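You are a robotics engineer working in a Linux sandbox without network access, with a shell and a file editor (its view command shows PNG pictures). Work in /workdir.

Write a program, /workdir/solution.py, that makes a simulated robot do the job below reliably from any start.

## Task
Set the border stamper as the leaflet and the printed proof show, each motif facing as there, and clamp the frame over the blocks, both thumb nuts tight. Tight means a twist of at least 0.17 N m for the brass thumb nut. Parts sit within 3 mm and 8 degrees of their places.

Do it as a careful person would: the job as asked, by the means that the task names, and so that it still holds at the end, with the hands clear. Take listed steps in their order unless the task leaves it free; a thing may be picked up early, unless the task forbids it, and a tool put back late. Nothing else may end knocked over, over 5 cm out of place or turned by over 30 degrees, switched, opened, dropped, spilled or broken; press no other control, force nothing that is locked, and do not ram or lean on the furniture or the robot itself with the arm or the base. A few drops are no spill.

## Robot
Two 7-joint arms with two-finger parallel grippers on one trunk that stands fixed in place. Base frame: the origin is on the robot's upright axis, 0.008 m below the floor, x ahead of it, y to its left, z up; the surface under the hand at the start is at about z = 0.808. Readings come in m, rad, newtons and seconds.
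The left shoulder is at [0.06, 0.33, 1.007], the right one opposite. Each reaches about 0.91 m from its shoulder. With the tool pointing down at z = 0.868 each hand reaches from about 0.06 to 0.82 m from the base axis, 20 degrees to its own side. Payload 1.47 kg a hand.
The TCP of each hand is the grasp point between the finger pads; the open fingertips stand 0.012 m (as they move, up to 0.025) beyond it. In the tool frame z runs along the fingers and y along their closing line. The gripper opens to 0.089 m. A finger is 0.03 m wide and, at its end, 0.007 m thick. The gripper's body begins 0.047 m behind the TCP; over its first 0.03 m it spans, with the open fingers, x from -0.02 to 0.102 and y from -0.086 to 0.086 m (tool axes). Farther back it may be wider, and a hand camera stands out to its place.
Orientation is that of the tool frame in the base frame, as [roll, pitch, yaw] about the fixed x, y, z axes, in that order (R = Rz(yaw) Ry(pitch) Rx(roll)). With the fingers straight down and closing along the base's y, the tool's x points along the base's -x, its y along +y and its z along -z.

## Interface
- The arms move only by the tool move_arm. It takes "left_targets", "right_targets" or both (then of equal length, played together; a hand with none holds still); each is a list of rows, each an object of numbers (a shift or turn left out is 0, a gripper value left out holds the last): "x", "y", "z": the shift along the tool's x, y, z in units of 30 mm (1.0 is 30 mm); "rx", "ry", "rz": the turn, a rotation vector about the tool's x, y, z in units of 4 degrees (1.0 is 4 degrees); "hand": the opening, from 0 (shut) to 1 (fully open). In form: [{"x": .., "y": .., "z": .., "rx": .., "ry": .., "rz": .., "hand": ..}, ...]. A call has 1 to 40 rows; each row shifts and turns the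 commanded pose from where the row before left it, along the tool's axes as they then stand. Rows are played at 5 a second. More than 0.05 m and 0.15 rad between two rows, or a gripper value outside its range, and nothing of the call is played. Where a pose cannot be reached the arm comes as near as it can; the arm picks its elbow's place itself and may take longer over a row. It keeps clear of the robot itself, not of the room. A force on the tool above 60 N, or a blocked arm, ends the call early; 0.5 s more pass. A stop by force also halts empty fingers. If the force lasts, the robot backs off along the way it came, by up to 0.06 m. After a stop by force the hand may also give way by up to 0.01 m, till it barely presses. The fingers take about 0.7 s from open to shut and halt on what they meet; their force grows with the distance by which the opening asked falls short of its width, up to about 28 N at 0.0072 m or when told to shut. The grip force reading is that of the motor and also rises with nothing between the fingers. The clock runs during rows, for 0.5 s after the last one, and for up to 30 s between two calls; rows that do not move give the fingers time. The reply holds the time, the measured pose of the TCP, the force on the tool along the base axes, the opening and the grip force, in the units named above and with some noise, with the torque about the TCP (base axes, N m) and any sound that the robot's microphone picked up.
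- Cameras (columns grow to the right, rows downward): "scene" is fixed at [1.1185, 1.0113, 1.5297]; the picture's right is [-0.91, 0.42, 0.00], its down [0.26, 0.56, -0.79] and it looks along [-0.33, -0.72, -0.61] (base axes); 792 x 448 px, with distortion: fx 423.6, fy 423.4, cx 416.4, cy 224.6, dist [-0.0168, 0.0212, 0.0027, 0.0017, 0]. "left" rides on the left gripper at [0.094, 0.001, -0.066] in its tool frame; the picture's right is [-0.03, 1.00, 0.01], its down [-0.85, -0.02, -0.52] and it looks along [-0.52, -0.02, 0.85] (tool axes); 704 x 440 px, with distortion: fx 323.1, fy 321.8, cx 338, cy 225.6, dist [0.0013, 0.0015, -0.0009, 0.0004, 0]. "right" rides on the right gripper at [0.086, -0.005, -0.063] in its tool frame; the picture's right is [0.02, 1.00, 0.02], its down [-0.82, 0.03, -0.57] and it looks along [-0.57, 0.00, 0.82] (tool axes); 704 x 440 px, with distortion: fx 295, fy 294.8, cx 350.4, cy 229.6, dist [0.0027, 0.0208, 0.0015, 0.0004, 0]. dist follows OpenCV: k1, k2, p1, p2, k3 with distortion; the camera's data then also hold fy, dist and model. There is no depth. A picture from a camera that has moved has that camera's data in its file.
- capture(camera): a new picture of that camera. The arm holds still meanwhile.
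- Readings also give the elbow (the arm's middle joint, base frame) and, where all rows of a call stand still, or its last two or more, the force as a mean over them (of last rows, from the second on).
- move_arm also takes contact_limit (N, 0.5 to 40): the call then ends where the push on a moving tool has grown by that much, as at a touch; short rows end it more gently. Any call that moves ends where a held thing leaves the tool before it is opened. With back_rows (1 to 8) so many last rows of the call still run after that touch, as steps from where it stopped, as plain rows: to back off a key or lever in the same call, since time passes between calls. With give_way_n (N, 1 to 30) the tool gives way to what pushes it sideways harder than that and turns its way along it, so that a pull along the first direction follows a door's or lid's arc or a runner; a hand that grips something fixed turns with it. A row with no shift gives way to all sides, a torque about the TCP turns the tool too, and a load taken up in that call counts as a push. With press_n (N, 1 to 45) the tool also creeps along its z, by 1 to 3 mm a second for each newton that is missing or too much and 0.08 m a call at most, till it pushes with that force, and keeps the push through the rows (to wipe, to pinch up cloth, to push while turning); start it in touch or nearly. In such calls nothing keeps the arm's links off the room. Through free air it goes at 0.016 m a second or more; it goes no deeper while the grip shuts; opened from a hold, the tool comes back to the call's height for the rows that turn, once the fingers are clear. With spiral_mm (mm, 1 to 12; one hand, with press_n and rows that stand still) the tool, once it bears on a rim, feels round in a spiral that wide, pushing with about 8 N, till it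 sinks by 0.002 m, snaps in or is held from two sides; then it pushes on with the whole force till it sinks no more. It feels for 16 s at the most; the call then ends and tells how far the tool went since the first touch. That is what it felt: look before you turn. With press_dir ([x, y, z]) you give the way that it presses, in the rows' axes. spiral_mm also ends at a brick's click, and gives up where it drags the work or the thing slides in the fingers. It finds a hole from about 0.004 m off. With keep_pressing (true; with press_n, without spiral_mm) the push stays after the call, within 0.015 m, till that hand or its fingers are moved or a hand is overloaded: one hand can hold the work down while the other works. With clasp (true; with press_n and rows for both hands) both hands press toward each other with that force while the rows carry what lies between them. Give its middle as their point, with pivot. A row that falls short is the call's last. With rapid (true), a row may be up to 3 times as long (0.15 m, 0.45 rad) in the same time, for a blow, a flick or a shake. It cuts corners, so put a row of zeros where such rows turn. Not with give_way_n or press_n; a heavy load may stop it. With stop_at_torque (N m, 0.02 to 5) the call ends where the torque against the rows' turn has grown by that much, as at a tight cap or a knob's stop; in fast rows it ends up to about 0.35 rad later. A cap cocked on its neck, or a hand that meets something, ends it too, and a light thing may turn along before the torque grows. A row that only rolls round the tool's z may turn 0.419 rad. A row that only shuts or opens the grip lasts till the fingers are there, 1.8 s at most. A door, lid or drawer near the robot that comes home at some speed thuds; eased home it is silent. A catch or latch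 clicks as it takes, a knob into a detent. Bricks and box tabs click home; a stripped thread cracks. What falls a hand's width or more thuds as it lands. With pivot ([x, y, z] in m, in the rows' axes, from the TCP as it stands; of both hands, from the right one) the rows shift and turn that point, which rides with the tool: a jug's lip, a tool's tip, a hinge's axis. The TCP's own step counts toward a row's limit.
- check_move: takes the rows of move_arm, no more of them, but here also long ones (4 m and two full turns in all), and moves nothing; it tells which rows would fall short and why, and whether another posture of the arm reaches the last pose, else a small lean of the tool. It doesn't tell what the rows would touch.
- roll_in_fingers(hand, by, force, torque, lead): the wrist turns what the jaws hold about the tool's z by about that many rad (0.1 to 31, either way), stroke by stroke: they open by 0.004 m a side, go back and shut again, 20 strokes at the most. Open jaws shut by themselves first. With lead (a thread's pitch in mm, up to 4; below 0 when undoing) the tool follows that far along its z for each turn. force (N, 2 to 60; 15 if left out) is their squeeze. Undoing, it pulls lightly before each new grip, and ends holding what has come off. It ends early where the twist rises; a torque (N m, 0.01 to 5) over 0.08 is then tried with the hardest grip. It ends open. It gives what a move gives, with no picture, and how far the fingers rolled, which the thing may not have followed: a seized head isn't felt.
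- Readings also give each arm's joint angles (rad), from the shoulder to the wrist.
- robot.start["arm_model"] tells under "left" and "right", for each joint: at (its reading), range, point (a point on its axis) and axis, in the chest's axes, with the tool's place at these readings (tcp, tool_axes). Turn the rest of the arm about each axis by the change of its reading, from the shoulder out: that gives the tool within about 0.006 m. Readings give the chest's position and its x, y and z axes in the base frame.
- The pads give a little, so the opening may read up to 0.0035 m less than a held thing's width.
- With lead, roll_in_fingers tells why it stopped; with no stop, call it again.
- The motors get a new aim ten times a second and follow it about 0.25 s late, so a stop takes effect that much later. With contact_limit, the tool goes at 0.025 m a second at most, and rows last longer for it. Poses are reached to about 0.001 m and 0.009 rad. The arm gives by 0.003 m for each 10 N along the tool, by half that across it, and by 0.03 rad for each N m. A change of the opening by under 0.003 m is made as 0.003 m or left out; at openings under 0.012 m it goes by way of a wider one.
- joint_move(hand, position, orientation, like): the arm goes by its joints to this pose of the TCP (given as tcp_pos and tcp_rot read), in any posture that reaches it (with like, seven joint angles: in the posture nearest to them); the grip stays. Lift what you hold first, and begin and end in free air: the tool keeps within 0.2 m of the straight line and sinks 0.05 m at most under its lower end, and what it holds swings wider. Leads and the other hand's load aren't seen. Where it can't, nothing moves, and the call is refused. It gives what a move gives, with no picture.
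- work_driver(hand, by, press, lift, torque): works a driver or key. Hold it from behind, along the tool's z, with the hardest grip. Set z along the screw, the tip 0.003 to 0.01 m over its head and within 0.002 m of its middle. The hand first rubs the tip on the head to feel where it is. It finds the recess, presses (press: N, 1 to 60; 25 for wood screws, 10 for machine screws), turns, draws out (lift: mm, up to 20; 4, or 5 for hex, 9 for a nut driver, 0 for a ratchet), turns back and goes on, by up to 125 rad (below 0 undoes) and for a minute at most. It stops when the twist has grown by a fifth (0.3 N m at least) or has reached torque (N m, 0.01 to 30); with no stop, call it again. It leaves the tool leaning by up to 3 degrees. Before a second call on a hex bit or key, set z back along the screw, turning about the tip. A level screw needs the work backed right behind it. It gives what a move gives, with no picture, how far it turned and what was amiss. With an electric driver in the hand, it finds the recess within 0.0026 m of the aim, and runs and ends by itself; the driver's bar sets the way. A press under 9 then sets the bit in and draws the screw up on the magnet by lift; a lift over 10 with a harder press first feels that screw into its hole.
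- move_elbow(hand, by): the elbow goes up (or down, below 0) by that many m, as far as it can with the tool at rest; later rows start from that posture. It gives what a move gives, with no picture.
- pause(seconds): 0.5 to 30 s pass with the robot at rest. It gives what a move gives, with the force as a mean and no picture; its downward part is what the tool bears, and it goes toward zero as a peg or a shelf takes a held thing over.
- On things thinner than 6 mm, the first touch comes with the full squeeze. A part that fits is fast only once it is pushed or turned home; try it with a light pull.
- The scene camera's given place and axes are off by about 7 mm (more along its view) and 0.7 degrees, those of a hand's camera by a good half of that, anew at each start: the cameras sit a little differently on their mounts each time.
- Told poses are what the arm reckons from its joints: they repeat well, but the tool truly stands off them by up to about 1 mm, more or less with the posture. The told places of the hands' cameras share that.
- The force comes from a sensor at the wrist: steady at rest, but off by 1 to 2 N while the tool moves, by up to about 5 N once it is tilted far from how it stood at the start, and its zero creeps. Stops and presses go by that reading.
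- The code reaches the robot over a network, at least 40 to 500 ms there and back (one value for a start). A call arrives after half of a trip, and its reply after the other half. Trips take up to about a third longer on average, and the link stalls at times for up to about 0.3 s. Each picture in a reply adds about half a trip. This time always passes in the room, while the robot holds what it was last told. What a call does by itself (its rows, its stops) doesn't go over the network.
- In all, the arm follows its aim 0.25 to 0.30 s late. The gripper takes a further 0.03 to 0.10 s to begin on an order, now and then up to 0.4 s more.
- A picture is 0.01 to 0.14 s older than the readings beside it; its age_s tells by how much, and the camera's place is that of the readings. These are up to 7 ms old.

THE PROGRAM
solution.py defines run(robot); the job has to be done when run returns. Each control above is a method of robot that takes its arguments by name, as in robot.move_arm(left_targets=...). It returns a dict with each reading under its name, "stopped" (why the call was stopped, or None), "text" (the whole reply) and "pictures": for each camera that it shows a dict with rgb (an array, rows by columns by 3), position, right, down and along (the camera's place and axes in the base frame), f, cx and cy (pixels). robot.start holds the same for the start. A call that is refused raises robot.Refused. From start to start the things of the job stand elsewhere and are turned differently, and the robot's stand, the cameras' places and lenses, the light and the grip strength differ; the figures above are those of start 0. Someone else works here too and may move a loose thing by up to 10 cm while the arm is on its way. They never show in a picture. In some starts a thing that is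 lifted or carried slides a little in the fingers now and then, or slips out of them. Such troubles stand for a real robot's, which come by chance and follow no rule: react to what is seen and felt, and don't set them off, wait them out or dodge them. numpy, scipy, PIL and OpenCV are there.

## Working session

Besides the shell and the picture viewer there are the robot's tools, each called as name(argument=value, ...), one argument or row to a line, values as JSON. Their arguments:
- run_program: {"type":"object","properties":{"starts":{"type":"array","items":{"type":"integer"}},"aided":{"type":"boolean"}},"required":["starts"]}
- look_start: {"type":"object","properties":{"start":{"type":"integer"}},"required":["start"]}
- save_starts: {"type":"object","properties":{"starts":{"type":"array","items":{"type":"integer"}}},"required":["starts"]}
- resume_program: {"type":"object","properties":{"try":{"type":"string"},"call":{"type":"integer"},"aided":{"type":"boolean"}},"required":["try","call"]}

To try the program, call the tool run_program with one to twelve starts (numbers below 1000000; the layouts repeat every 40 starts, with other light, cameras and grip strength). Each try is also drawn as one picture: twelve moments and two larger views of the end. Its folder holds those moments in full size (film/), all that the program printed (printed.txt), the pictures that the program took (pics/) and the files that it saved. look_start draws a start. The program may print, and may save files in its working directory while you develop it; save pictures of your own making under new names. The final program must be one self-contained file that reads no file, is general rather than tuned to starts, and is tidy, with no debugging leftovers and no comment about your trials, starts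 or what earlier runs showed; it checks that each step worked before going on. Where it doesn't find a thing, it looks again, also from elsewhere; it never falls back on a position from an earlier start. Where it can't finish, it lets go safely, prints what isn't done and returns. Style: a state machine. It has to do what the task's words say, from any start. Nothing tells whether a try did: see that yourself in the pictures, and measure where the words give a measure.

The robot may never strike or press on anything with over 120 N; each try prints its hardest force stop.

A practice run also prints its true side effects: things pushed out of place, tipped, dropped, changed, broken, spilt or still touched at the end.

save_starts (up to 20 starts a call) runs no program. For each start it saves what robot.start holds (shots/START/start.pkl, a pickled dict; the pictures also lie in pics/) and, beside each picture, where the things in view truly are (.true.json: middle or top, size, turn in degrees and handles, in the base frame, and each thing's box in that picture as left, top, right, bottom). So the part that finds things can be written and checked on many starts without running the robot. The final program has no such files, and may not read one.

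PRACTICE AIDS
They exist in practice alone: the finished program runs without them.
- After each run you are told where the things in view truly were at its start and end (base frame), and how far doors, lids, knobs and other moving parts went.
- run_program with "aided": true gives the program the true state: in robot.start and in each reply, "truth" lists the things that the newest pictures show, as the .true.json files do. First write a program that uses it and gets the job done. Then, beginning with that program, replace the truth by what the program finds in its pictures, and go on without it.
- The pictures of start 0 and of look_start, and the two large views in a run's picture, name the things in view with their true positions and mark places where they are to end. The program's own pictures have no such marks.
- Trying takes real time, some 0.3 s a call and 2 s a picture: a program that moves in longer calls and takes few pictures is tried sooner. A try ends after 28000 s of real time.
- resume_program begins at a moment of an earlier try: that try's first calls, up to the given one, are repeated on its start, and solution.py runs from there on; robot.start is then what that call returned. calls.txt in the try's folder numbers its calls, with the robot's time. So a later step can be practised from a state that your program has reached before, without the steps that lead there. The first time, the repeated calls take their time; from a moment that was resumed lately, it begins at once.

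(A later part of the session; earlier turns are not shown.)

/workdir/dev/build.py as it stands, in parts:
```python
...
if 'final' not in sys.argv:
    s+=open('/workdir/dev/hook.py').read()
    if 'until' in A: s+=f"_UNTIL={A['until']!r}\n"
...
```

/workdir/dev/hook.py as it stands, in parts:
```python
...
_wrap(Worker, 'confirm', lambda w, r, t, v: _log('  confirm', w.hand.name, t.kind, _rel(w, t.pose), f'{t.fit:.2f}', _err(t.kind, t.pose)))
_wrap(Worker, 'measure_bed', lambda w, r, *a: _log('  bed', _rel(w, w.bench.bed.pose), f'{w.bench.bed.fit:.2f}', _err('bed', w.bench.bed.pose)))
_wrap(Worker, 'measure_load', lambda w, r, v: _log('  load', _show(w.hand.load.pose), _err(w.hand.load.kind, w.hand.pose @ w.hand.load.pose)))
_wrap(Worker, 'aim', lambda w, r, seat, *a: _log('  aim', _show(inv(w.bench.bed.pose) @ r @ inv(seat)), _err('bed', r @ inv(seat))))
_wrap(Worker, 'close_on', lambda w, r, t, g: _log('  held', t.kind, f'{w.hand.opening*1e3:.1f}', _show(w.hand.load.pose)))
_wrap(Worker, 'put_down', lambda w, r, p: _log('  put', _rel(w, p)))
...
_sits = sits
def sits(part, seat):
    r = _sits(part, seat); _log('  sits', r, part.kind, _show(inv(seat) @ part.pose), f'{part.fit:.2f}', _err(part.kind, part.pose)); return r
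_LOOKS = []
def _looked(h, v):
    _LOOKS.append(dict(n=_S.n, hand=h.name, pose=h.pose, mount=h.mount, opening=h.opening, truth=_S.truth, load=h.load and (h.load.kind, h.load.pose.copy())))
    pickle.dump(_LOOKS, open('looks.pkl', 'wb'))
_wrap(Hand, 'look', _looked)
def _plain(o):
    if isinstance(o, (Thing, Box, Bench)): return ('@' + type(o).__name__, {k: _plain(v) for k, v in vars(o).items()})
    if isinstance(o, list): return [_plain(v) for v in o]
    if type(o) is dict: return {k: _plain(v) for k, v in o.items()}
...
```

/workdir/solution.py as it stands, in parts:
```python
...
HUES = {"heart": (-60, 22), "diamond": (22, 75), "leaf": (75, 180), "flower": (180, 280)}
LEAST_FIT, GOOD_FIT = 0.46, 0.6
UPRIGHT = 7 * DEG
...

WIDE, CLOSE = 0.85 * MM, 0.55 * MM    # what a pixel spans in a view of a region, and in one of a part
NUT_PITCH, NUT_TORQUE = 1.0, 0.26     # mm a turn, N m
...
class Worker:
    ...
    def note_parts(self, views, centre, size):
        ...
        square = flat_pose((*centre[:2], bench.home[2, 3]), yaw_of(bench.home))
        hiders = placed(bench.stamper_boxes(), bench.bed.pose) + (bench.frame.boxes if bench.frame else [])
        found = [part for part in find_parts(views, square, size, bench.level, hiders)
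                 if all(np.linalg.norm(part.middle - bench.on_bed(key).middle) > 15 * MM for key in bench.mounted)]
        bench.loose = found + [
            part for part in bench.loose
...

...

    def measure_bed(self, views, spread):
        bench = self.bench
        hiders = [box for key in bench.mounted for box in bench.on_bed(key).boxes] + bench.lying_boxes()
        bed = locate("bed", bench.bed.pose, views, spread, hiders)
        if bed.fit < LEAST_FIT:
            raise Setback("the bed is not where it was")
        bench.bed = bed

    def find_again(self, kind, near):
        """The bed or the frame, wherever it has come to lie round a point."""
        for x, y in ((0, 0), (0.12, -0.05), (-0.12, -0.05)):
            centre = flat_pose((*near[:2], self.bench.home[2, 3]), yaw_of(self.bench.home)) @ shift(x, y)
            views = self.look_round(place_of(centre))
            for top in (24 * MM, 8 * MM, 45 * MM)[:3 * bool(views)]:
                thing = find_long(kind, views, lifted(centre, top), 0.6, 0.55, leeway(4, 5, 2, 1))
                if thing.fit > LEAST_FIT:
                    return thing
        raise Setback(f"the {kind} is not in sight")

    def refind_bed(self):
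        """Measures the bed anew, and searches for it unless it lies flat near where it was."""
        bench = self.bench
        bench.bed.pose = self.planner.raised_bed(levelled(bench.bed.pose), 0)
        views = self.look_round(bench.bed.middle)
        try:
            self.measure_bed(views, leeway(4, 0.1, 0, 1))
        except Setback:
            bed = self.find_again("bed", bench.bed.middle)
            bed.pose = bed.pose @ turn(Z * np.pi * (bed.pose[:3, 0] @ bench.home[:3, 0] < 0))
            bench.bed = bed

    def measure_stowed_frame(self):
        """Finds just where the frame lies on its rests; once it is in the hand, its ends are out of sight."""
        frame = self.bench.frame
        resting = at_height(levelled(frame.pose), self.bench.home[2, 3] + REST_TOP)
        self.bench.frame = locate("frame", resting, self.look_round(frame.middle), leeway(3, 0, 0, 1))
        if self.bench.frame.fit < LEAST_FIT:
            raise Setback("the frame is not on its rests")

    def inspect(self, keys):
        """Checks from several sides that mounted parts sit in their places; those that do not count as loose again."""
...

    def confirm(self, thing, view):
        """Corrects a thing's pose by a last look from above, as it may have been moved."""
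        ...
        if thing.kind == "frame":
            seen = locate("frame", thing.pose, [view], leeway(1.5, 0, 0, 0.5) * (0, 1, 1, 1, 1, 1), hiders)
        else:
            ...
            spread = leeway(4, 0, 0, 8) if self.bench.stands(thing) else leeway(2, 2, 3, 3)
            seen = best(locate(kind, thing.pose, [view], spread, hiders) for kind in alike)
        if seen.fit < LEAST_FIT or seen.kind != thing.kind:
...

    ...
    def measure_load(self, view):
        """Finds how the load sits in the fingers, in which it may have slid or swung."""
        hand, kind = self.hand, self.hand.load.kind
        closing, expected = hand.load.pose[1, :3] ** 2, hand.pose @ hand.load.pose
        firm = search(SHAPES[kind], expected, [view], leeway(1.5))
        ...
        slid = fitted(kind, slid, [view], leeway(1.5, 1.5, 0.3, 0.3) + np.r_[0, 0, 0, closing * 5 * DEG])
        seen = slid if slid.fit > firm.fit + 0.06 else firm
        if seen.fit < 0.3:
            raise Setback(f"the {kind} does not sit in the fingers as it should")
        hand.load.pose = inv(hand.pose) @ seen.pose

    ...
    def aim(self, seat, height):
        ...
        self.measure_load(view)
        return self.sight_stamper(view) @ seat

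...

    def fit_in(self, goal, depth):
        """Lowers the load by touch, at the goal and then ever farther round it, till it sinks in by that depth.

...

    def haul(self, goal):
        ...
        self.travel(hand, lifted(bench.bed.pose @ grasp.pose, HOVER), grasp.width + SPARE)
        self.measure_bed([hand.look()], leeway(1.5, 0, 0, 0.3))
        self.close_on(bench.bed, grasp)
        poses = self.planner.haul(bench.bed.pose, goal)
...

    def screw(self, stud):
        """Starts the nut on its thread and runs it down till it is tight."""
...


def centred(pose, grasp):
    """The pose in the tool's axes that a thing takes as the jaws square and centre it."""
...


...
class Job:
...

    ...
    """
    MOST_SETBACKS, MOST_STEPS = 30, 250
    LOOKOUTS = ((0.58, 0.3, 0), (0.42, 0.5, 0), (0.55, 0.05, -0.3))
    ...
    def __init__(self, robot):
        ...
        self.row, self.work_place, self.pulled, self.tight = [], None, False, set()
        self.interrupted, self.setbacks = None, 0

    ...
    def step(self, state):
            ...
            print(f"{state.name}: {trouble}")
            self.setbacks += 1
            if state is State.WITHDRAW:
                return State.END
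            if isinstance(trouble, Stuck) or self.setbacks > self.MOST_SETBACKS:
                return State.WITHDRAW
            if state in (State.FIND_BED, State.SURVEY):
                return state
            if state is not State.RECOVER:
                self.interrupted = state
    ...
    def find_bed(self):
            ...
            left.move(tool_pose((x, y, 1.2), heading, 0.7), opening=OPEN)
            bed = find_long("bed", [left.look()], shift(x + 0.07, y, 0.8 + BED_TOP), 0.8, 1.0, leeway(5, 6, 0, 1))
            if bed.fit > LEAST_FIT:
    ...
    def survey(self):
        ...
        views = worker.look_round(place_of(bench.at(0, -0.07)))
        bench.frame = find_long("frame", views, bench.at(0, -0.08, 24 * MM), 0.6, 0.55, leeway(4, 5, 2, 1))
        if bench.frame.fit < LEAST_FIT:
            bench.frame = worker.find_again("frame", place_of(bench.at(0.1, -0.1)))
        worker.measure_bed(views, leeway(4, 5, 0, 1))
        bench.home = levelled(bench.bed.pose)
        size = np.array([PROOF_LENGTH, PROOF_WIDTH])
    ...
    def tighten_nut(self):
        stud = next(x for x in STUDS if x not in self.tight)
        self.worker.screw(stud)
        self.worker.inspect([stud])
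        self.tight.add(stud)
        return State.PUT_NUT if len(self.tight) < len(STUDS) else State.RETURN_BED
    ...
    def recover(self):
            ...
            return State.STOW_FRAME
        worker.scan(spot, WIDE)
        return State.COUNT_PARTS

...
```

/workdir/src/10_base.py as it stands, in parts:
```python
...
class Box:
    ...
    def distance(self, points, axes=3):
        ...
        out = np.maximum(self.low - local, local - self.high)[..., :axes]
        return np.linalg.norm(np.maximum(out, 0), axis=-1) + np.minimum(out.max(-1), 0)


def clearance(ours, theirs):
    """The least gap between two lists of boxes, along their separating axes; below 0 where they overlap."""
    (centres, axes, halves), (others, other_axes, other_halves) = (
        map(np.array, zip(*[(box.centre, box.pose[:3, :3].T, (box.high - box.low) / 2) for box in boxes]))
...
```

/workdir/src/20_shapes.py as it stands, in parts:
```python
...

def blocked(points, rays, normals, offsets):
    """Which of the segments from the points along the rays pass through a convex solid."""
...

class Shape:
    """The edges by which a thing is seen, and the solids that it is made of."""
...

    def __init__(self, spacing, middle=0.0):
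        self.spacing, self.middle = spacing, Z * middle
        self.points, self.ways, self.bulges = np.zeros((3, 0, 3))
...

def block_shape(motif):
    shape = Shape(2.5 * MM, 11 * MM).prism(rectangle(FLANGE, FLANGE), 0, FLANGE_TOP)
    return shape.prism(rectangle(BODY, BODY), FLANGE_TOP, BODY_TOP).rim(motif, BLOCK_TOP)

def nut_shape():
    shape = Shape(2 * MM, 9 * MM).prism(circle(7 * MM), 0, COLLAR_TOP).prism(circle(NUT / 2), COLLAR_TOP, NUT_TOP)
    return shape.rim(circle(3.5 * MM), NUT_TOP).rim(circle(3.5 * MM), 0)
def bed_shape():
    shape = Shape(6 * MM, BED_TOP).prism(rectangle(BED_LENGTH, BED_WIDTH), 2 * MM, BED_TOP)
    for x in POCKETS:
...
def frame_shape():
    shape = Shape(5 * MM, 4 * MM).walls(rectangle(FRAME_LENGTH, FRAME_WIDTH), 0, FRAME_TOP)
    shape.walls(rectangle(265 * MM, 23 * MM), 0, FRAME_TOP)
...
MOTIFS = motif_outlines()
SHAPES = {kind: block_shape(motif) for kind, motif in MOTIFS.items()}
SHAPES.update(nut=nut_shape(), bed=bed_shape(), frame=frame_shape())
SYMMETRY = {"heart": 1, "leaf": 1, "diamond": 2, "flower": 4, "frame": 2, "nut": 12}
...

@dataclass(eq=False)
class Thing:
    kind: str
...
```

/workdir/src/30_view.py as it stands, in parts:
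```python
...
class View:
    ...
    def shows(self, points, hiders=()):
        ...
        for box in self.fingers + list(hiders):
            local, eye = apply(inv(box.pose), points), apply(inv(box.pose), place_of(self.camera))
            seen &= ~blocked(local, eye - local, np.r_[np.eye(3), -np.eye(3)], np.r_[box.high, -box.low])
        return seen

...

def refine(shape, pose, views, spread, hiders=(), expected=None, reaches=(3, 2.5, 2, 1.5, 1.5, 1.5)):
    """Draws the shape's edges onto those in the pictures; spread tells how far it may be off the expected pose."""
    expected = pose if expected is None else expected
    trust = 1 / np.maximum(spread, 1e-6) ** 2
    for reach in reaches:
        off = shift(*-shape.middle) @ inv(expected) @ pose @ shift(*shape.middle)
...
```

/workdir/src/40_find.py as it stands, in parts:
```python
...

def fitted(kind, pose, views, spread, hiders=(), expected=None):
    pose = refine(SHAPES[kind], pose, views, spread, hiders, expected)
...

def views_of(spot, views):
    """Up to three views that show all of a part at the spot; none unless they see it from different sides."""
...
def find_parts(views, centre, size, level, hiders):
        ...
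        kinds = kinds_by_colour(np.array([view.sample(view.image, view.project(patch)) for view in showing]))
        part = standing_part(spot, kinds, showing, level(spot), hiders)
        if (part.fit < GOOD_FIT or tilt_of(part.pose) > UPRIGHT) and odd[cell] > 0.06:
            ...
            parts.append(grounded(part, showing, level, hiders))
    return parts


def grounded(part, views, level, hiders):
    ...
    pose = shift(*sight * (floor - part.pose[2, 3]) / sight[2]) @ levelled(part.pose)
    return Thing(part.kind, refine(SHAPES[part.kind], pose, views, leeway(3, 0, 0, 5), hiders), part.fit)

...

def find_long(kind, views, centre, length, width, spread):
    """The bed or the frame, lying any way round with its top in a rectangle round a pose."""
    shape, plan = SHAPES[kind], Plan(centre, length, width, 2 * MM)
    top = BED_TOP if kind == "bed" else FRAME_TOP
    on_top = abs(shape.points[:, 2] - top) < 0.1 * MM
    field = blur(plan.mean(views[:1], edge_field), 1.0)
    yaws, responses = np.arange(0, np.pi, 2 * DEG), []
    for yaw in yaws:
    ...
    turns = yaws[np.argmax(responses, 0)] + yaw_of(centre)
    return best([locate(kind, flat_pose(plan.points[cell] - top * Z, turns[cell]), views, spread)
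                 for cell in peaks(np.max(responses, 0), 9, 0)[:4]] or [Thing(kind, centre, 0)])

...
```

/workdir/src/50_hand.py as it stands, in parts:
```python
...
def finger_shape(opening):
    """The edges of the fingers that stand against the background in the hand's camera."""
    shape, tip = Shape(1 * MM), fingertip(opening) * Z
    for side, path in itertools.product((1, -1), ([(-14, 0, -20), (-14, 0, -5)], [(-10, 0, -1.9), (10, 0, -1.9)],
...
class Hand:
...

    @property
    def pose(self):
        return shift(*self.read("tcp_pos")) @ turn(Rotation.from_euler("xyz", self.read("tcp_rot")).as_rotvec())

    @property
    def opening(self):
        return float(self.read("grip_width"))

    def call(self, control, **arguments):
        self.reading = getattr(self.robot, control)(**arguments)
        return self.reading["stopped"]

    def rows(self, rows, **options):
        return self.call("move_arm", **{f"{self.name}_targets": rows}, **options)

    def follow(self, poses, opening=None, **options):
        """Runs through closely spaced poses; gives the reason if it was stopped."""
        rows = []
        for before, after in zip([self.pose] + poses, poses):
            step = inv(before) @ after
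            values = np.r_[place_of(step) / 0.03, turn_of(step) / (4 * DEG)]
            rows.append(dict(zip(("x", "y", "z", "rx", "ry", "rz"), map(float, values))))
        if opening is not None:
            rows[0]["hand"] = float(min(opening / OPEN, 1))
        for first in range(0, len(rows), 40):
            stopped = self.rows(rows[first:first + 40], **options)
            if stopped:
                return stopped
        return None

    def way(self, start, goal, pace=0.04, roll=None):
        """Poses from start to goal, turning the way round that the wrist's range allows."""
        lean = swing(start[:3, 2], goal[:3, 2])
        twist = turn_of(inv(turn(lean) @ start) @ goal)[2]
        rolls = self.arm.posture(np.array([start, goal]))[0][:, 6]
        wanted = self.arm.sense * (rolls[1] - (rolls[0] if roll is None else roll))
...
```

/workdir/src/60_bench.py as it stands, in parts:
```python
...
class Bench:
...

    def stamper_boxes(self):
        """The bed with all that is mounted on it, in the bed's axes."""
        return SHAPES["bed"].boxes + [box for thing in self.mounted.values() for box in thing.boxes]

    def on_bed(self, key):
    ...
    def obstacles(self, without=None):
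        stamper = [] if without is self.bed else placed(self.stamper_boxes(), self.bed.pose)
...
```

```bash
cd /workdir && cp -r src src_bak1 && python - <<'EOF'
import re
def sub(f, a, b, n=1):
    s=open(f).read()
    assert s.count(a)>=1, (f, a)
    assert n==0 or s.count(a)==n, (f, a, s.count(a))
    open(f,'w').write(s.replace(a,b))
f='src/20_shapes.py'
sub(f,'''    def __init__(self, spacing, middle=0.0):
        self.spacing, self.middle = spacing, Z * middle''','''    def __init__(self, kind, spacing, middle=0.0):
        self.kind, self.spacing, self.middle = kind, spacing, Z * middle''')
sub(f,'''def block_shape(motif):
    shape = Shape(2.5 * MM, 11 * MM)''','''def block_shape(kind):
    shape = Shape(kind, 2.5 * MM, 11 * MM)''')
sub(f,'.rim(motif, BLOCK_TOP)','.rim(MOTIFS[kind], BLOCK_TOP)')
sub(f,'Shape(2 * MM, 9 * MM)','Shape("nut", 2 * MM, 9 * MM)')
sub(f,'Shape(6 * MM, BED_TOP)','Shape("bed", 6 * MM, BED_TOP)')
sub(f,'Shape(5 * MM, 4 * MM)','Shape("frame", 5 * MM, FRAME_TOP)')
sub(f,'''SHAPES = {kind: block_shape(motif) for kind, motif in MOTIFS.items()}
SHAPES.update(nut=nut_shape(), bed=bed_shape(), frame=frame_shape())''','''SHAPES = {shape.kind: shape for shape in [*map(block_shape, MOTIFS), nut_shape(), bed_shape(), frame_shape()]}''')
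s=open(f).read()
i=s.index('    @property\n    def middle(self):')
s=s[:i]+'''    @property
    def shape(self):
        return SHAPES[self.kind]

    @property
    def middle(self):
        return apply(self.pose, self.shape.middle)

    @property
    def points(self):
        return apply(self.pose, self.shape.points)

    @property
    def boxes(self):
        return placed(self.shape.boxes, self.pose)


class Stamper:
    """The bed and the parts that are mounted on it, as one shape."""
    kind, middle = "bed", SHAPES["bed"].middle

    def __init__(self, parts):
        self.things = [Thing("bed", np.eye(4)), *parts]
        self.boxes = [box for thing in self.things for box in thing.boxes]
        self.points = np.concatenate([thing.points for thing in self.things])
        self.ways = np.concatenate([thing.shape.ways @ thing.pose[:3, :3].T for thing in self.things])

    def shown(self, rays):
        shares = np.split(rays, np.cumsum([len(thing.points) for thing in self.things]), -2)
        seen = np.concatenate([thing.shape.shown(own @ thing.pose[:3, :3]) for thing, own in zip(self.things, shares)], -1)
        eye = self.points[0] + rays.reshape(-1, 3)[0]
        return seen & ~np.any([box.hides(self.points, eye) for box in self.boxes], 0)


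'''
a=s.index('def blocked(');b=s.index('class Shape:')
blocked=s[a:b];s=s[:a]+s[b:]
open(f,'w').write(s)
f='src/10_base.py'
sub(f,'@dataclass\nclass Box:',blocked+'@dataclass\nclass Box:')
sub(f,'''np.minimum(out.max(-1), 0)
''','''np.minimum(out.max(-1), 0)

    def hides(self, points, eye):
        points, eye = apply(inv(self.pose), points), apply(inv(self.pose), eye)
        return blocked(points, eye - points, np.r_[np.eye(3), -np.eye(3)], np.r_[self.high, -self.low])
''')
f='src/30_view.py'
sub(f,'''            local, eye = apply(inv(box.pose), points), apply(inv(box.pose), place_of(self.camera))
            seen &= ~blocked(local, eye - local, np.r_[np.eye(3), -np.eye(3)], np.r_[box.high, -box.low])
''','''            seen &= ~box.hides(points, place_of(self.camera))
''')
f='src/50_hand.py'
sub(f,'Shape(1 * MM)','Shape("fingers", MM)')
f='src/40_find.py'
s=open(f).read()
a=s.index('def fitted(');b=s.index('def views_of(')
s=s[:a]+'''def fitted(shape, pose, views, spread, hiders=()):
    pose = refine(shape, pose, views, spread, hiders)
    return Thing(shape.kind, pose, likeness(shape, pose, views, hiders))


def locate(shape, seeds, views, spread, hiders=()):
    """The thing of that shape that fits best near the seeds."""
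    pose = search(shape, seeds, views, spread, hiders)
    poses = quarter_turns(pose) if shape.kind in MOTIFS else [pose]
    return best(fitted(shape, pose, views, spread, hiders) for pose in poses)


def standing_parts(spot, kinds, views, level, hiders):
    """The best fit of each kind standing at a spot, on a surface at that level or a board's height off it."""
    seeds = [flat_pose((*spot[:2], level + z), yaw) for z, yaw in grid((-BOARD_TOP, 0, BOARD_TOP), np.arange(24) * 15 * DEG)]
    for kind in kinds:
        part = locate(SHAPES[kind], seeds, views, leeway(4, 2, 2, 6), hiders)
        yield fitted(part.shape, part.pose, views, leeway(3, 3, 10, 10), hiders)


def lying_parts(spot, kinds, views, hiders):
    """The best fits of each kind leaning, lying and upside down at a spot."""
    for kind, tilts in itertools.product(kinds, ((15, 30), (42, 56), (80, 100), (135, 180))):
        seeds = [shift(*spot) @ turn(Z * way) @ turn(Y * tilt) @ turn(Z * spin) @ shift(*-SHAPES[kind].middle)
                 for tilt, way, spin in grid(tilts, np.arange(0, 360, 20), (0, 120, 240)) * DEG]
        yield locate(SHAPES[kind], seeds, views, leeway(3, 3, 10, 10), hiders)


def credible(part, views, level, hiders):
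    """Whether a part fits the views, is in sight, and lies neither in the air nor inside something."""
    buried = np.any([box.distance(part.points) < -2 * MM for box in hiders], 0)
    return (part.fit > LEAST_FIT and -14 * MM < part.points[:, 2].min() - level < 45 * MM and buried.mean() < 0.1
            and any(view.shows(part.middle[None], hiders)[0] for view in views))


'''+s[b:]
a=s.index('        part = standing_part(');b=s.index('    return parts\n')
s=s[:a]+'''        sound = functools.partial(credible, views=showing, level=level(spot), hiders=hiders)
        found = list(filter(sound, standing_parts(spot, kinds, showing, level(spot), hiders)))
        if odd[cell] > 0.06 and not any(part.fit > GOOD_FIT and tilt_of(part.pose) < UPRIGHT for part in found):
            found += filter(sound, lying_parts(spot, kinds, showing, hiders))
        if found and all(np.linalg.norm(best(found).middle - other.middle) > 18 * MM for other in parts):
            parts.append(grounded(best(found), showing, level, hiders))
'''+s[b:]
open(f,'w').write(s)
sub(f,'refine(SHAPES[part.kind], pose, views, leeway(3, 0, 0, 5)','refine(part.shape, pose, views, leeway(3, 0, 0, 5)')
sub(f,'''def find_long(kind, views, centre, length, width, spread):
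    """The bed or the frame, lying any way round with its top in a rectangle round a pose."""
    shape, plan = SHAPES[kind], Plan(centre, length, width, 2 * MM)
    top = BED_TOP if kind == "bed" else FRAME_TOP
    on_top = abs(shape.points[:, 2] - top) < 0.1 * MM''','''def find_long(shape, views, centre, length, width, spread):
    """The bed or the frame, with its top in a rectangle round a pose and turned from it by up to a right angle."""
    plan = Plan(centre, length, width, 2 * MM)
    on_top = (abs((shape.points - shape.middle) @ Z) < 0.1 * MM) & shape.shown(Z - shape.points)''')
sub(f,'np.arange(0, np.pi, 2 * DEG), []','np.arange(-90, 90, 2) * DEG, []')
sub(f,'locate(kind, flat_pose(plan.points[cell] - top * Z, turns[cell]), views, spread)','locate(shape, flat_pose(plan.points[cell] - shape.middle, turns[cell]), views, spread)')
sub(f,'[Thing(kind, centre, 0)]','[Thing(shape.kind, centre, 0)]')
f='src/30_view.py'
sub(f,'''def refine(shape, pose, views, spread, hiders=(), expected=None, reaches=(3, 2.5, 2, 1.5, 1.5, 1.5)):
    """Draws the shape's edges onto those in the pictures; spread tells how far it may be off the expected pose."""
    expected = pose if expected is None else expected
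    trust = 1 / np.maximum(spread, 1e-6) ** 2
    for reach in reaches:''','''def refine(shape, expected, views, spread, hiders=()):
    """Draws the shape's edges onto those in the pictures; spread tells how far it may be off the expected pose."""
    pose, trust = expected, 1 / np.maximum(spread, 1e-6) ** 2
    for reach in (3, 2.5, 2, 1.5, 1.5, 1.5):''')
f='src/60_bench.py'
sub(f,'''    def stamper_boxes(self):
        """The bed with all that is mounted on it, in the bed's axes."""
        return SHAPES["bed"].boxes + [box for thing in self.mounted.values() for box in thing.boxes]
''','''    @property
    def stamper(self):
        return Stamper(self.mounted.values())

    def stamper_boxes(self):
        return placed(self.stamper.boxes, self.bed.pose)
''')
sub(f,'placed(self.stamper_boxes(), self.bed.pose)','self.stamper_boxes()',2)
EOF
grep -n "frame.middle\|\.middle" src/7*.py src/9*.py | head -20; cat dev/t_parts.py; cat dev/t_long.py; cat dev/both.sh
```

```text
src/70_plan.py:87:                pose = turn(Z * yaw) @ turn(Y * tilt) @ turn(Z * side) @ shift(*-shape.middle)
src/70_plan.py:245:                crowd = sum(strip.distance(part.middle, 2) < 0 for part in bench.loose)
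src/90_job.py:139:        looks = [(part.middle, CLOSE) for part in sorted(bench.loose, key=lambda part: part.fit)
from lib import *
ims=[]
for f in SETS[int(sys.argv[1])::2]:
    s,V,T,K=load(f);B=K['bed']
    for h in 'ab':
        vs=V['parts','r']+V['parts','l'] if h=='a' else V['parts','r'];t0=time.time()
        P=find_parts(vs,B@shift(.38,-.07),.5,.4);out=[];used=[]
        for t in T:
            if t['kind'] not in list(MOTIFS)+['nut']: continue
            c=np.array(t['centre']);cen=lambda p:apply(p.pose,Z*t['size'][2]/2);p=min(P,key=lambda p:np.linalg.norm(cen(p)-c));d=np.linalg.norm(cen(p)-c)
            sym={'leaf':360,'heart':360,'diamond':180,'flower':90,'nut':1}[t['kind']];dy=(yaw_of(p.pose)/DEG-t['yaw']+sym/2)%sym-sym/2
            n=sum(bool(v.shows(c)) for v in vs)
            if d>.015 and not views_of(c,vs): continue
            if d>.015: out.append(f"MISS {t['kind']} t{t['tilt']} n{n}");ims+=[draw(v,[],c,(28,28),3) for v in sorted(vs,key=lambda v:not v.shows(c))[:2]];continue
            used.append(p)
            if d>.005 or p.kind!=t['kind'] or abs(dy)>6 and t['tilt']<60 or abs(tilt_of(p.pose)/DEG-t['tilt'])>6:
                out.append(f"BAD {t['kind']}/{p.kind} {p.fit:.2f} d{d*1e3:.0f} y{dy:.0f} t{t['tilt']}/{tilt_of(p.pose)/DEG:.0f} n{n}");ims+=[draw(v,[(SHAPES[p.kind],p.pose)],c,(28,28),3) for v in sorted(vs,key=lambda v:not v.shows(c))[:2]]
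        ims+=[draw(v,[(SHAPES[p.kind],p.pose)],p.middle,(28,28),3) for p in P if p not in used and p.fit>.4 for v in sorted(vs,key=lambda v:not v.shows(p.middle))[:2]]
        print(s,h,len(vs),f'{time.time()-t0:.0f}s',np.sort([p.fit for p in used])[:3].round(2),'false',[f'{p.fit:.2f}/{p.odd:.3f}' for p in P if p not in used],'odd',min(p.odd for p in used).round(3),out,flush=True)
if ims: sheet(ims,8,f'/workdir/view/p{sys.argv[1]}.png')
from lib import *
ims=[]
def err(a,b): return f"{(place_of(inv(b)@a)*1e3).round(1)} {((yaw_of(a)-yaw_of(b))/DEG+90)%180-90:.1f}"
for f in SETS[int(sys.argv[1])::2]:
    s,V,T,K=load(f);B=K['bed'];t0=time.time()
    b=find_long('bed',V['high','l'],shift(.65,.3,.815),.8,1.0,leeway(5,6,0,1));t1=time.time()
    vs=V['bed','l']
    fr=find_long('frame',vs,B@shift(0,-.08,.024),.6,.55,leeway(4,5,2,1));t2=time.time()
    pb,c1=find_board(vs,B@shift(0,-.12),(.35,.105),(.35,.105))
    bb,c2=find_board(V['parts','r'],B@shift(.33,-.07),(.18,.14),(.28,.23));t3=time.time()
    row=read_proof(vs,pb)
    print(s,f'bed {b.fit:.2f}',err(b.pose,B),f'frame {fr.fit:.2f}',err(fr.pose,K['frame']),f'proof {c1:.2f}',err(pb.pose,K['proof']),f'board {c2:.2f}',err(bb.pose,K['board']),((bb.high*2)[:2]-[t for t in T if t['kind']=='board'][0]['size'][:2]).round(3),f'{t1-t0:.0f} {t2-t1:.0f} {t3-t2:.0f} {time.time()-t3:.0f}s')
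export OMP_NUM_THREADS=1 OPENBLAS_NUM_THREADS=1; timeout 560 python $1 0 > o0 2>&1 & timeout 560 python $1 1 > o1 2>&1; wait; cat o0 o1
```

```bash
cd /workdir && cat > dev/ed.py <<'EOF'
import glob
def F(n): return glob.glob(f'/workdir/src/{n}*')[0] if str(n).isdigit() else n
def sub(n, a, b, c=1):
    f=F(n);s=open(f).read()
    assert s.count(a)>=1 and (c==0 or s.count(a)==c), (f, a, s.count(a))
    open(f,'w').write(s.replace(a,b))
def span(n, a, b, new):
    """replace from start of a up to start of b (b None: end)"""
    f=F(n);s=open(f).read();assert s.count(a)==1,(a,s.count(a))
    i=s.index(a);j=len(s) if b is None else s.index(b,i+1)
    open(f,'w').write(s[:i]+new+s[j:])
EOF
cd dev && python - <<'EOF'
from ed import *
span(80,'        hiders = placed(bench.stamper_boxes(), bench.bed.pose) + (bench.frame.boxes','        bench.loose = found','''        found = find_parts(views, square, size, bench.level, bench.stamper_boxes() + (bench.frame.boxes if bench.frame else []))
''')
span(80,'    def measure_bed(','    def confirm(','''    def measure_bed(self, views, spread):
        """Corrects the bed's pose by views of it and of all that is mounted on it; tells whether they show it."""
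        bench, hand = self.bench, self.hand
        hiders = bench.lying_boxes() + (placed(hand.load.boxes, hand.pose) if hand.load else [])
        bed = locate(bench.stamper, bench.bed.pose, views, spread, hiders)
        if bed.fit > FAINT_FIT:
            bench.bed = bed
        return bed.fit > LEAST_FIT

    def find_again(self, shape, near):
        """The stamper or the frame, wherever it has come to lie round a point."""
        for x, y in ((0, 0), (0.12, -0.05), (-0.12, -0.05)):
            centre = flat_pose((*near[:2], self.bench.home[2, 3]), yaw_of(self.bench.home)) @ shift(x, y)
            views = self.look_round(place_of(centre))
            for top in (24 * MM, 8 * MM, 45 * MM)[:3 * bool(views)]:
                thing = find_long(shape, views, lifted(centre, top), 0.6, 0.55, leeway(4, 5, 2, 1))
                if thing.fit > LEAST_FIT:
                    return thing
        raise Setback(f"the {shape.kind} is not in sight")

    def refind_bed(self):
        """Measures the bed anew, and searches for it unless it lies flat near where it was."""
        bench = self.bench
        bench.bed.pose = self.planner.raised_bed(levelled(bench.bed.pose), 0)
        if not self.measure_bed(self.look_round(bench.bed.middle), leeway(6, 0, 0, 2)):
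            bench.bed = self.find_again(bench.stamper, bench.bed.middle)

    def measure_stowed_frame(self):
        """Finds just where the frame lies on its rests; once it is in the hand, its ends are out of sight."""
        frame = self.bench.frame
        resting = at_height(levelled(frame.pose), self.bench.home[2, 3] + REST_TOP)
        self.bench.frame = locate(frame.shape, resting, self.look_round(frame.middle), leeway(3, 0, 0, 1))
        if self.bench.frame.fit < LEAST_FIT:
            raise Setback("the frame is not on its rests")

    def inspect(self, keys):
        """Checks from several sides that mounted parts sit in their places; those that do not count as loose again."""
        bench = self.bench
        middle = np.mean([bench.on_bed(key).middle for key in keys], 0)
        views = self.look_round(middle, CLOSE if keys[0] in STUDS else MEDIUM)
        self.measure_bed(views, leeway(2, 0, 0, 0.5))
        amiss = []
        for key in keys:
            seat, part = bench.on_bed(key).pose, bench.mounted.pop(key)
            hiders = bench.stamper_boxes()
            seen = locate(part.shape, seat, views, leeway(1, 3, 1, 0.3) if key == "frame" else leeway(1.5, 2, 3, 3), hiders)
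            if sits(seen, seat):
                settled = at_height(seat, seen.pose[2, 3]) if key in STUDS else refine(part.shape, seat, views, leeway(1, 0, 0, 2), hiders)
                bench.mounted[key] = Thing(part.kind, inv(bench.bed.pose) @ settled)
            else:
                amiss.append(part.kind)
                bench.remember(seen)
        if amiss:
            raise Setback(f"not in place: {', '.join(amiss)}")

''')
sub(80,'locate("frame", thing.pose,','locate(thing.shape, thing.pose,')
sub(80,'locate(kind, thing.pose,','locate(SHAPES[kind], thing.pose,')
span(80,'        hand, kind = self.hand, self.hand.load.kind\n','        seen = slid if','''        hand, shape = self.hand, self.hand.load.shape
        closing, expected = hand.load.pose[1, :3] ** 2, hand.pose @ hand.load.pose
        firm = search(shape, expected, [view], leeway(1.5))
        firm = fitted(shape, firm, [view], leeway(1, 0, 0, 0.3))
        slid = search(shape, expected, [view], np.r_[(1 - closing) * 4 * MM, closing * 8 * DEG])
        slid = fitted(shape, slid, [view], leeway(1.5, 1.5, 0.3, 0.3) + np.r_[0, 0, 0, closing * 5 * DEG])
''')
sub(80,'f"the {kind} does not sit','f"the {shape.kind} does not sit')
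span(80,'        return self.sight_stamper(view) @ seat','    def fit_in(','''        self.measure_bed([view], leeway(1, 0, 0, 0.25))
        return bench.bed.pose @ seat

''')
sub(80,'''        self.measure_bed([hand.look()], leeway(1.5, 0, 0, 0.3))
''','''        if not self.measure_bed([hand.look()], leeway(1.5, 0, 0, 0.3)):
            raise Setback("the bed is not where it was")
''')
span(80,'    def screw(','def centred(','''    def grip_nut(self, stud):
        """Grips the nut on a stud from straight above, with the wrist wound back."""
        hold = grasp(NUT, COLLAR_TOP + 1.5 * MM, 0, 0)
        spot = place_of(self.bench.on_bed(stud).pose @ hold.pose)
        hand = max(self.hands, key=lambda one: one.arm.ease(one.arm.plumb(spot)) + 0.3 * (one is self.hand))
        tool = hand.arm.plumb(spot) @ turn(-Z * 1.7)
        self.travel(hand, lifted(tool, 30 * MM), NUT + SPARE)
        self.close_on(Thing("nut", tool @ inv(hold.pose)), hold)
        hand.load = None

    def screw(self, stud):
        """Starts the nut on its thread under a light push, runs it down, and checks that it is tight on the frame."""
        self.grip_nut(stud)
        self.hand.rows([{"rz": 3.0}] * 16, press_n=4, stop_at_torque=NUT_TORQUE / 2)
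        rolled, tight = self.hand.roll(2 * NUT_RUN, NUT_PITCH, torque=NUT_TORQUE)
        self.let_go(4 * MM)
        self.bench.mounted[stud].pose[2, 3] = NUT_SEAT if tight else NUT_PERCH
        self.refind_bed()
        self.inspect([stud])
        if not tight:
            raise Setback("the nut has not come tight")
        if rolled < 0.7 * NUT_RUN and self.bench.mounted[stud].pose[2, 3] > NUT_SEAT + 2.5 * MM:
            self.grip_nut(stud)
            self.hand.roll(-rolled - np.pi, -NUT_PITCH, force=30)
            raise Setback("the nut has jammed on its thread")


''')
span(80,'def sits(',None,'''def sits(part, seat):
    """Whether a part, as seen, is in a seat; a nut may be at any height on its stud."""
    off = abs(apply(inv(seat), part.middle) - part.shape.middle)
    if part.kind == "nut":
        return part.fit > FAINT_FIT and off[:2].max() < 4 * MM and tilt_of(part.pose) < 15 * DEG
    turned = min(gap(part.pose, pose)[1] for pose in like_poses(part.kind, seat))
    return part.fit > FAINT_FIT and off.max() < 2.4 * MM and turned < (2 if part.kind == "frame" else 7) * DEG


''')
span(80,'WIDE, CLOSE =','PECKS =','''WIDE, MEDIUM, CLOSE = 0.85 * MM, 0.75 * MM, 0.55 * MM    # what a pixel spans in a view of a region, the bed, a part
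FRAME_SEAT = POCKET_FLOOR + FLANGE_TOP
NUT_PERCH, NUT_SEAT = STUD_TOP - 5 * MM, FRAME_SEAT + FRAME_TOP
NUT_PITCH, NUT_TORQUE = 1 * MM, 0.26
NUT_RUN = 2 * np.pi * (NUT_PERCH - NUT_SEAT) / NUT_PITCH
''')
sub(20,'LEAST_FIT, GOOD_FIT = 0.46, 0.6','FAINT_FIT, LEAST_FIT, GOOD_FIT = 0.33, 0.46, 0.6')
sub(80,'if seen.fit < 0.3:','if seen.fit < FAINT_FIT:')
sub(50,'''    @property
    def holds(self):''','''    def roll(self, by, lead, force=15, **options):
        """Turns what is between the fingers; gives how far they rolled and whether the twist stopped them."""
        rolled, stopped = 0.0, None
        for _ in range(int(abs(by) / 10) + 1):
            if not stopped and rolled < abs(by) - 0.2:
                stroke = float(np.sign(by) * min(abs(by) - rolled, 15))
                stopped = self.call("roll_in_fingers", hand=self.name, by=stroke, force=force, lead=lead / MM, **options)
                rolled += abs(self.reading["fingers rolled"])
        return rolled, "torque" in (stopped or "")

    @property
    def holds(self):''')
sub(90,'find_long("bed", [left','find_long(SHAPES["bed"], [left')
sub(90,'find_long("frame", views','find_long(SHAPES["frame"], views')
sub(90,'find_again("frame",','find_again(SHAPES["frame"],',2)
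sub(90,'''        worker.measure_bed(views, leeway(4, 5, 0, 1))
''','''        if not worker.measure_bed(views, leeway(4, 5, 0, 1)):
            raise Setback("the bed is not where it seemed to be")
''')
sub(90,'''        self.worker.screw(stud)
        self.worker.inspect([stud])
''','''        self.worker.screw(stud)
''')
sub(90,'''            self.setbacks += 1
''','''            stage = tuple(self.undone())
            self.setbacks[stage] += 1
''')
sub(90,'self.setbacks > self.MOST_SETBACKS','self.setbacks[stage] > self.MOST_SETBACKS')
sub(90,'self.setbacks = None, 0','self.setbacks = None, collections.Counter()')
sub(90,'MOST_SETBACKS, MOST_STEPS = 30, 250','MOST_SETBACKS, MOST_STEPS = 10, 250')
sub(90,'''                return state
            if state is not''','''                return State.FIND_BED
            if state is not''')
sub(90,'''        worker.scan(spot, WIDE)
        return State.COUNT_PARTS''','''        for stud in set(STUDS) & set(bench.mounted) - self.tight:
            worker.inspect([stud])
        worker.scan(spot, WIDE)
        return State.COUNT_PARTS''')
H='/workdir/dev/hook.py'
sub(H,'''_wrap(Worker, 'aim', lambda w, r, seat, *a: _log('  aim', _show(inv(w.bench.bed.pose) @ r @ inv(seat)), _err('bed', r @ inv(seat))))
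''','''_wrap(Worker, 'fit_in', lambda w, r, goal, d: _log('  FIT', w.hand.name, w.hand.load.kind, 'tool off', place_of(inv(goal @ inv(w.hand.load.pose)) @ w.hand.pose) * 1e3, 'lean', round(180 - tilt_of(w.hand.pose) / DEG), 'head', round(yaw_of(inv(w.bench.bed.pose) @ w.hand.pose) / DEG)))
Job.MOST_SETBACKS = 4
''')
sub(H,"_log('  bed', _rel","_log('  bed', r, _rel")
EOF
cd .. && python dev/build.py && python -m pyflakes solution.py 2>/dev/null | head; cat > dev/t.py <<'EOF'
from lib import *
R=Run('018_start0')
for n0,cnt in ((13,3),(19,3),(25,3),(28,3),(17,1),(18,1),(23,1),(24,1),(11,1),(12,1)):
    b=R.bench(n0);L=R.looks[n0-1]
    if n0==13: b.mounted['frame']=Thing('frame',shift(z=FRAME_SEAT))
    if n0>=19: b.mounted[STUDS[0]]=Thing('nut',shift(STUDS[0],0,NUT_SEAT))
    if n0>=25: b.mounted[STUDS[1]]=Thing('nut',shift(STUDS[1],0,NUT_SEAT))
    vs=[R.view(n) for n in range(n0,n0+cnt)];t0=time.time()
    hid=b.lying_boxes()+(placed(Thing(*L['load']).boxes,L['pose']) if L['load'] else [])
    t=locate(b.stamper,b.bed.pose,vs,leeway(6,0,0,2) if cnt>1 else leeway(1,0,0,.25),hid)
    T=[x for x in L['truth'] if x['name']=='stamper bed']
    print(n0,show(inv(b.bed.pose)@t.pose),f'{t.fit:.2f} {time.time()-t0:.1f}s',T and show(inv(tpose(T[0]))@t.pose))
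    if n0==28:
        t0=time.time();t=find_long(b.stamper,vs,b.at(.3,0,.024),.6,.55,leeway(4,5,2,1));print('  long',f'{t.fit:.2f} {time.time()-t0:.1f}s',show(inv(tpose(T[0]))@t.pose))
EOF
cd dev && timeout 300 python t.py
```

```text
2034 lines
13 (-0.4 0.1 0.0 yaw -0.1 tilt 0.0) 0.76 6.9s (1.0 -0.6 0.2 yaw 0.5 tilt 0.0)
19 (0.4 -2.8 -0.0 yaw -1.4 tilt 0.0) 0.73 5.3s (-0.0 -0.4 0.2 yaw 0.2 tilt 0.0)
25 (-0.2 10.2 -0.0 yaw -2.7 tilt 0.0) 0.65 5.7s (0.0 0.1 0.2 yaw -0.1 tilt 0.0)
28 (-0.7 10.4 0.0 yaw -2.7 tilt 0.0) 0.76 5.5s (-0.4 0.3 0.2 yaw -0.1 tilt 0.0)
  long 0.77 22.2s (-0.4 0.1 0.5 yaw -0.1 tilt 0.7)
17 (-2.0 1.5 -0.0 yaw -0.1 tilt 0.0) 0.72 1.6s (-0.6 0.8 0.2 yaw 0.5 tilt 0.0)
18 (-1.3 1.7 -0.0 yaw -0.1 tilt 0.0) 0.55 1.6s (0.1 1.0 0.2 yaw 0.6 tilt 0.0)
23 (0.7 -2.8 -0.0 yaw -1.4 tilt 0.0) 0.68 1.7s (0.3 -0.4 0.2 yaw 0.2 tilt 0.0)
24 (0.8 -2.2 -0.0 yaw -1.4 tilt 0.0) 0.64 1.7s (0.4 0.2 0.2 yaw 0.3 tilt 0.0)
11 (-0.7 1.0 0.0 yaw 0.0 tilt 0.0) 0.70 1.3s (0.7 0.3 0.2 yaw 0.7 tilt 0.0)
12 (-0.7 0.8 0.0 yaw 0.1 tilt 0.0) 0.64 1.3s (0.7 0.1 0.2 yaw 0.7 tilt 0.0)
```

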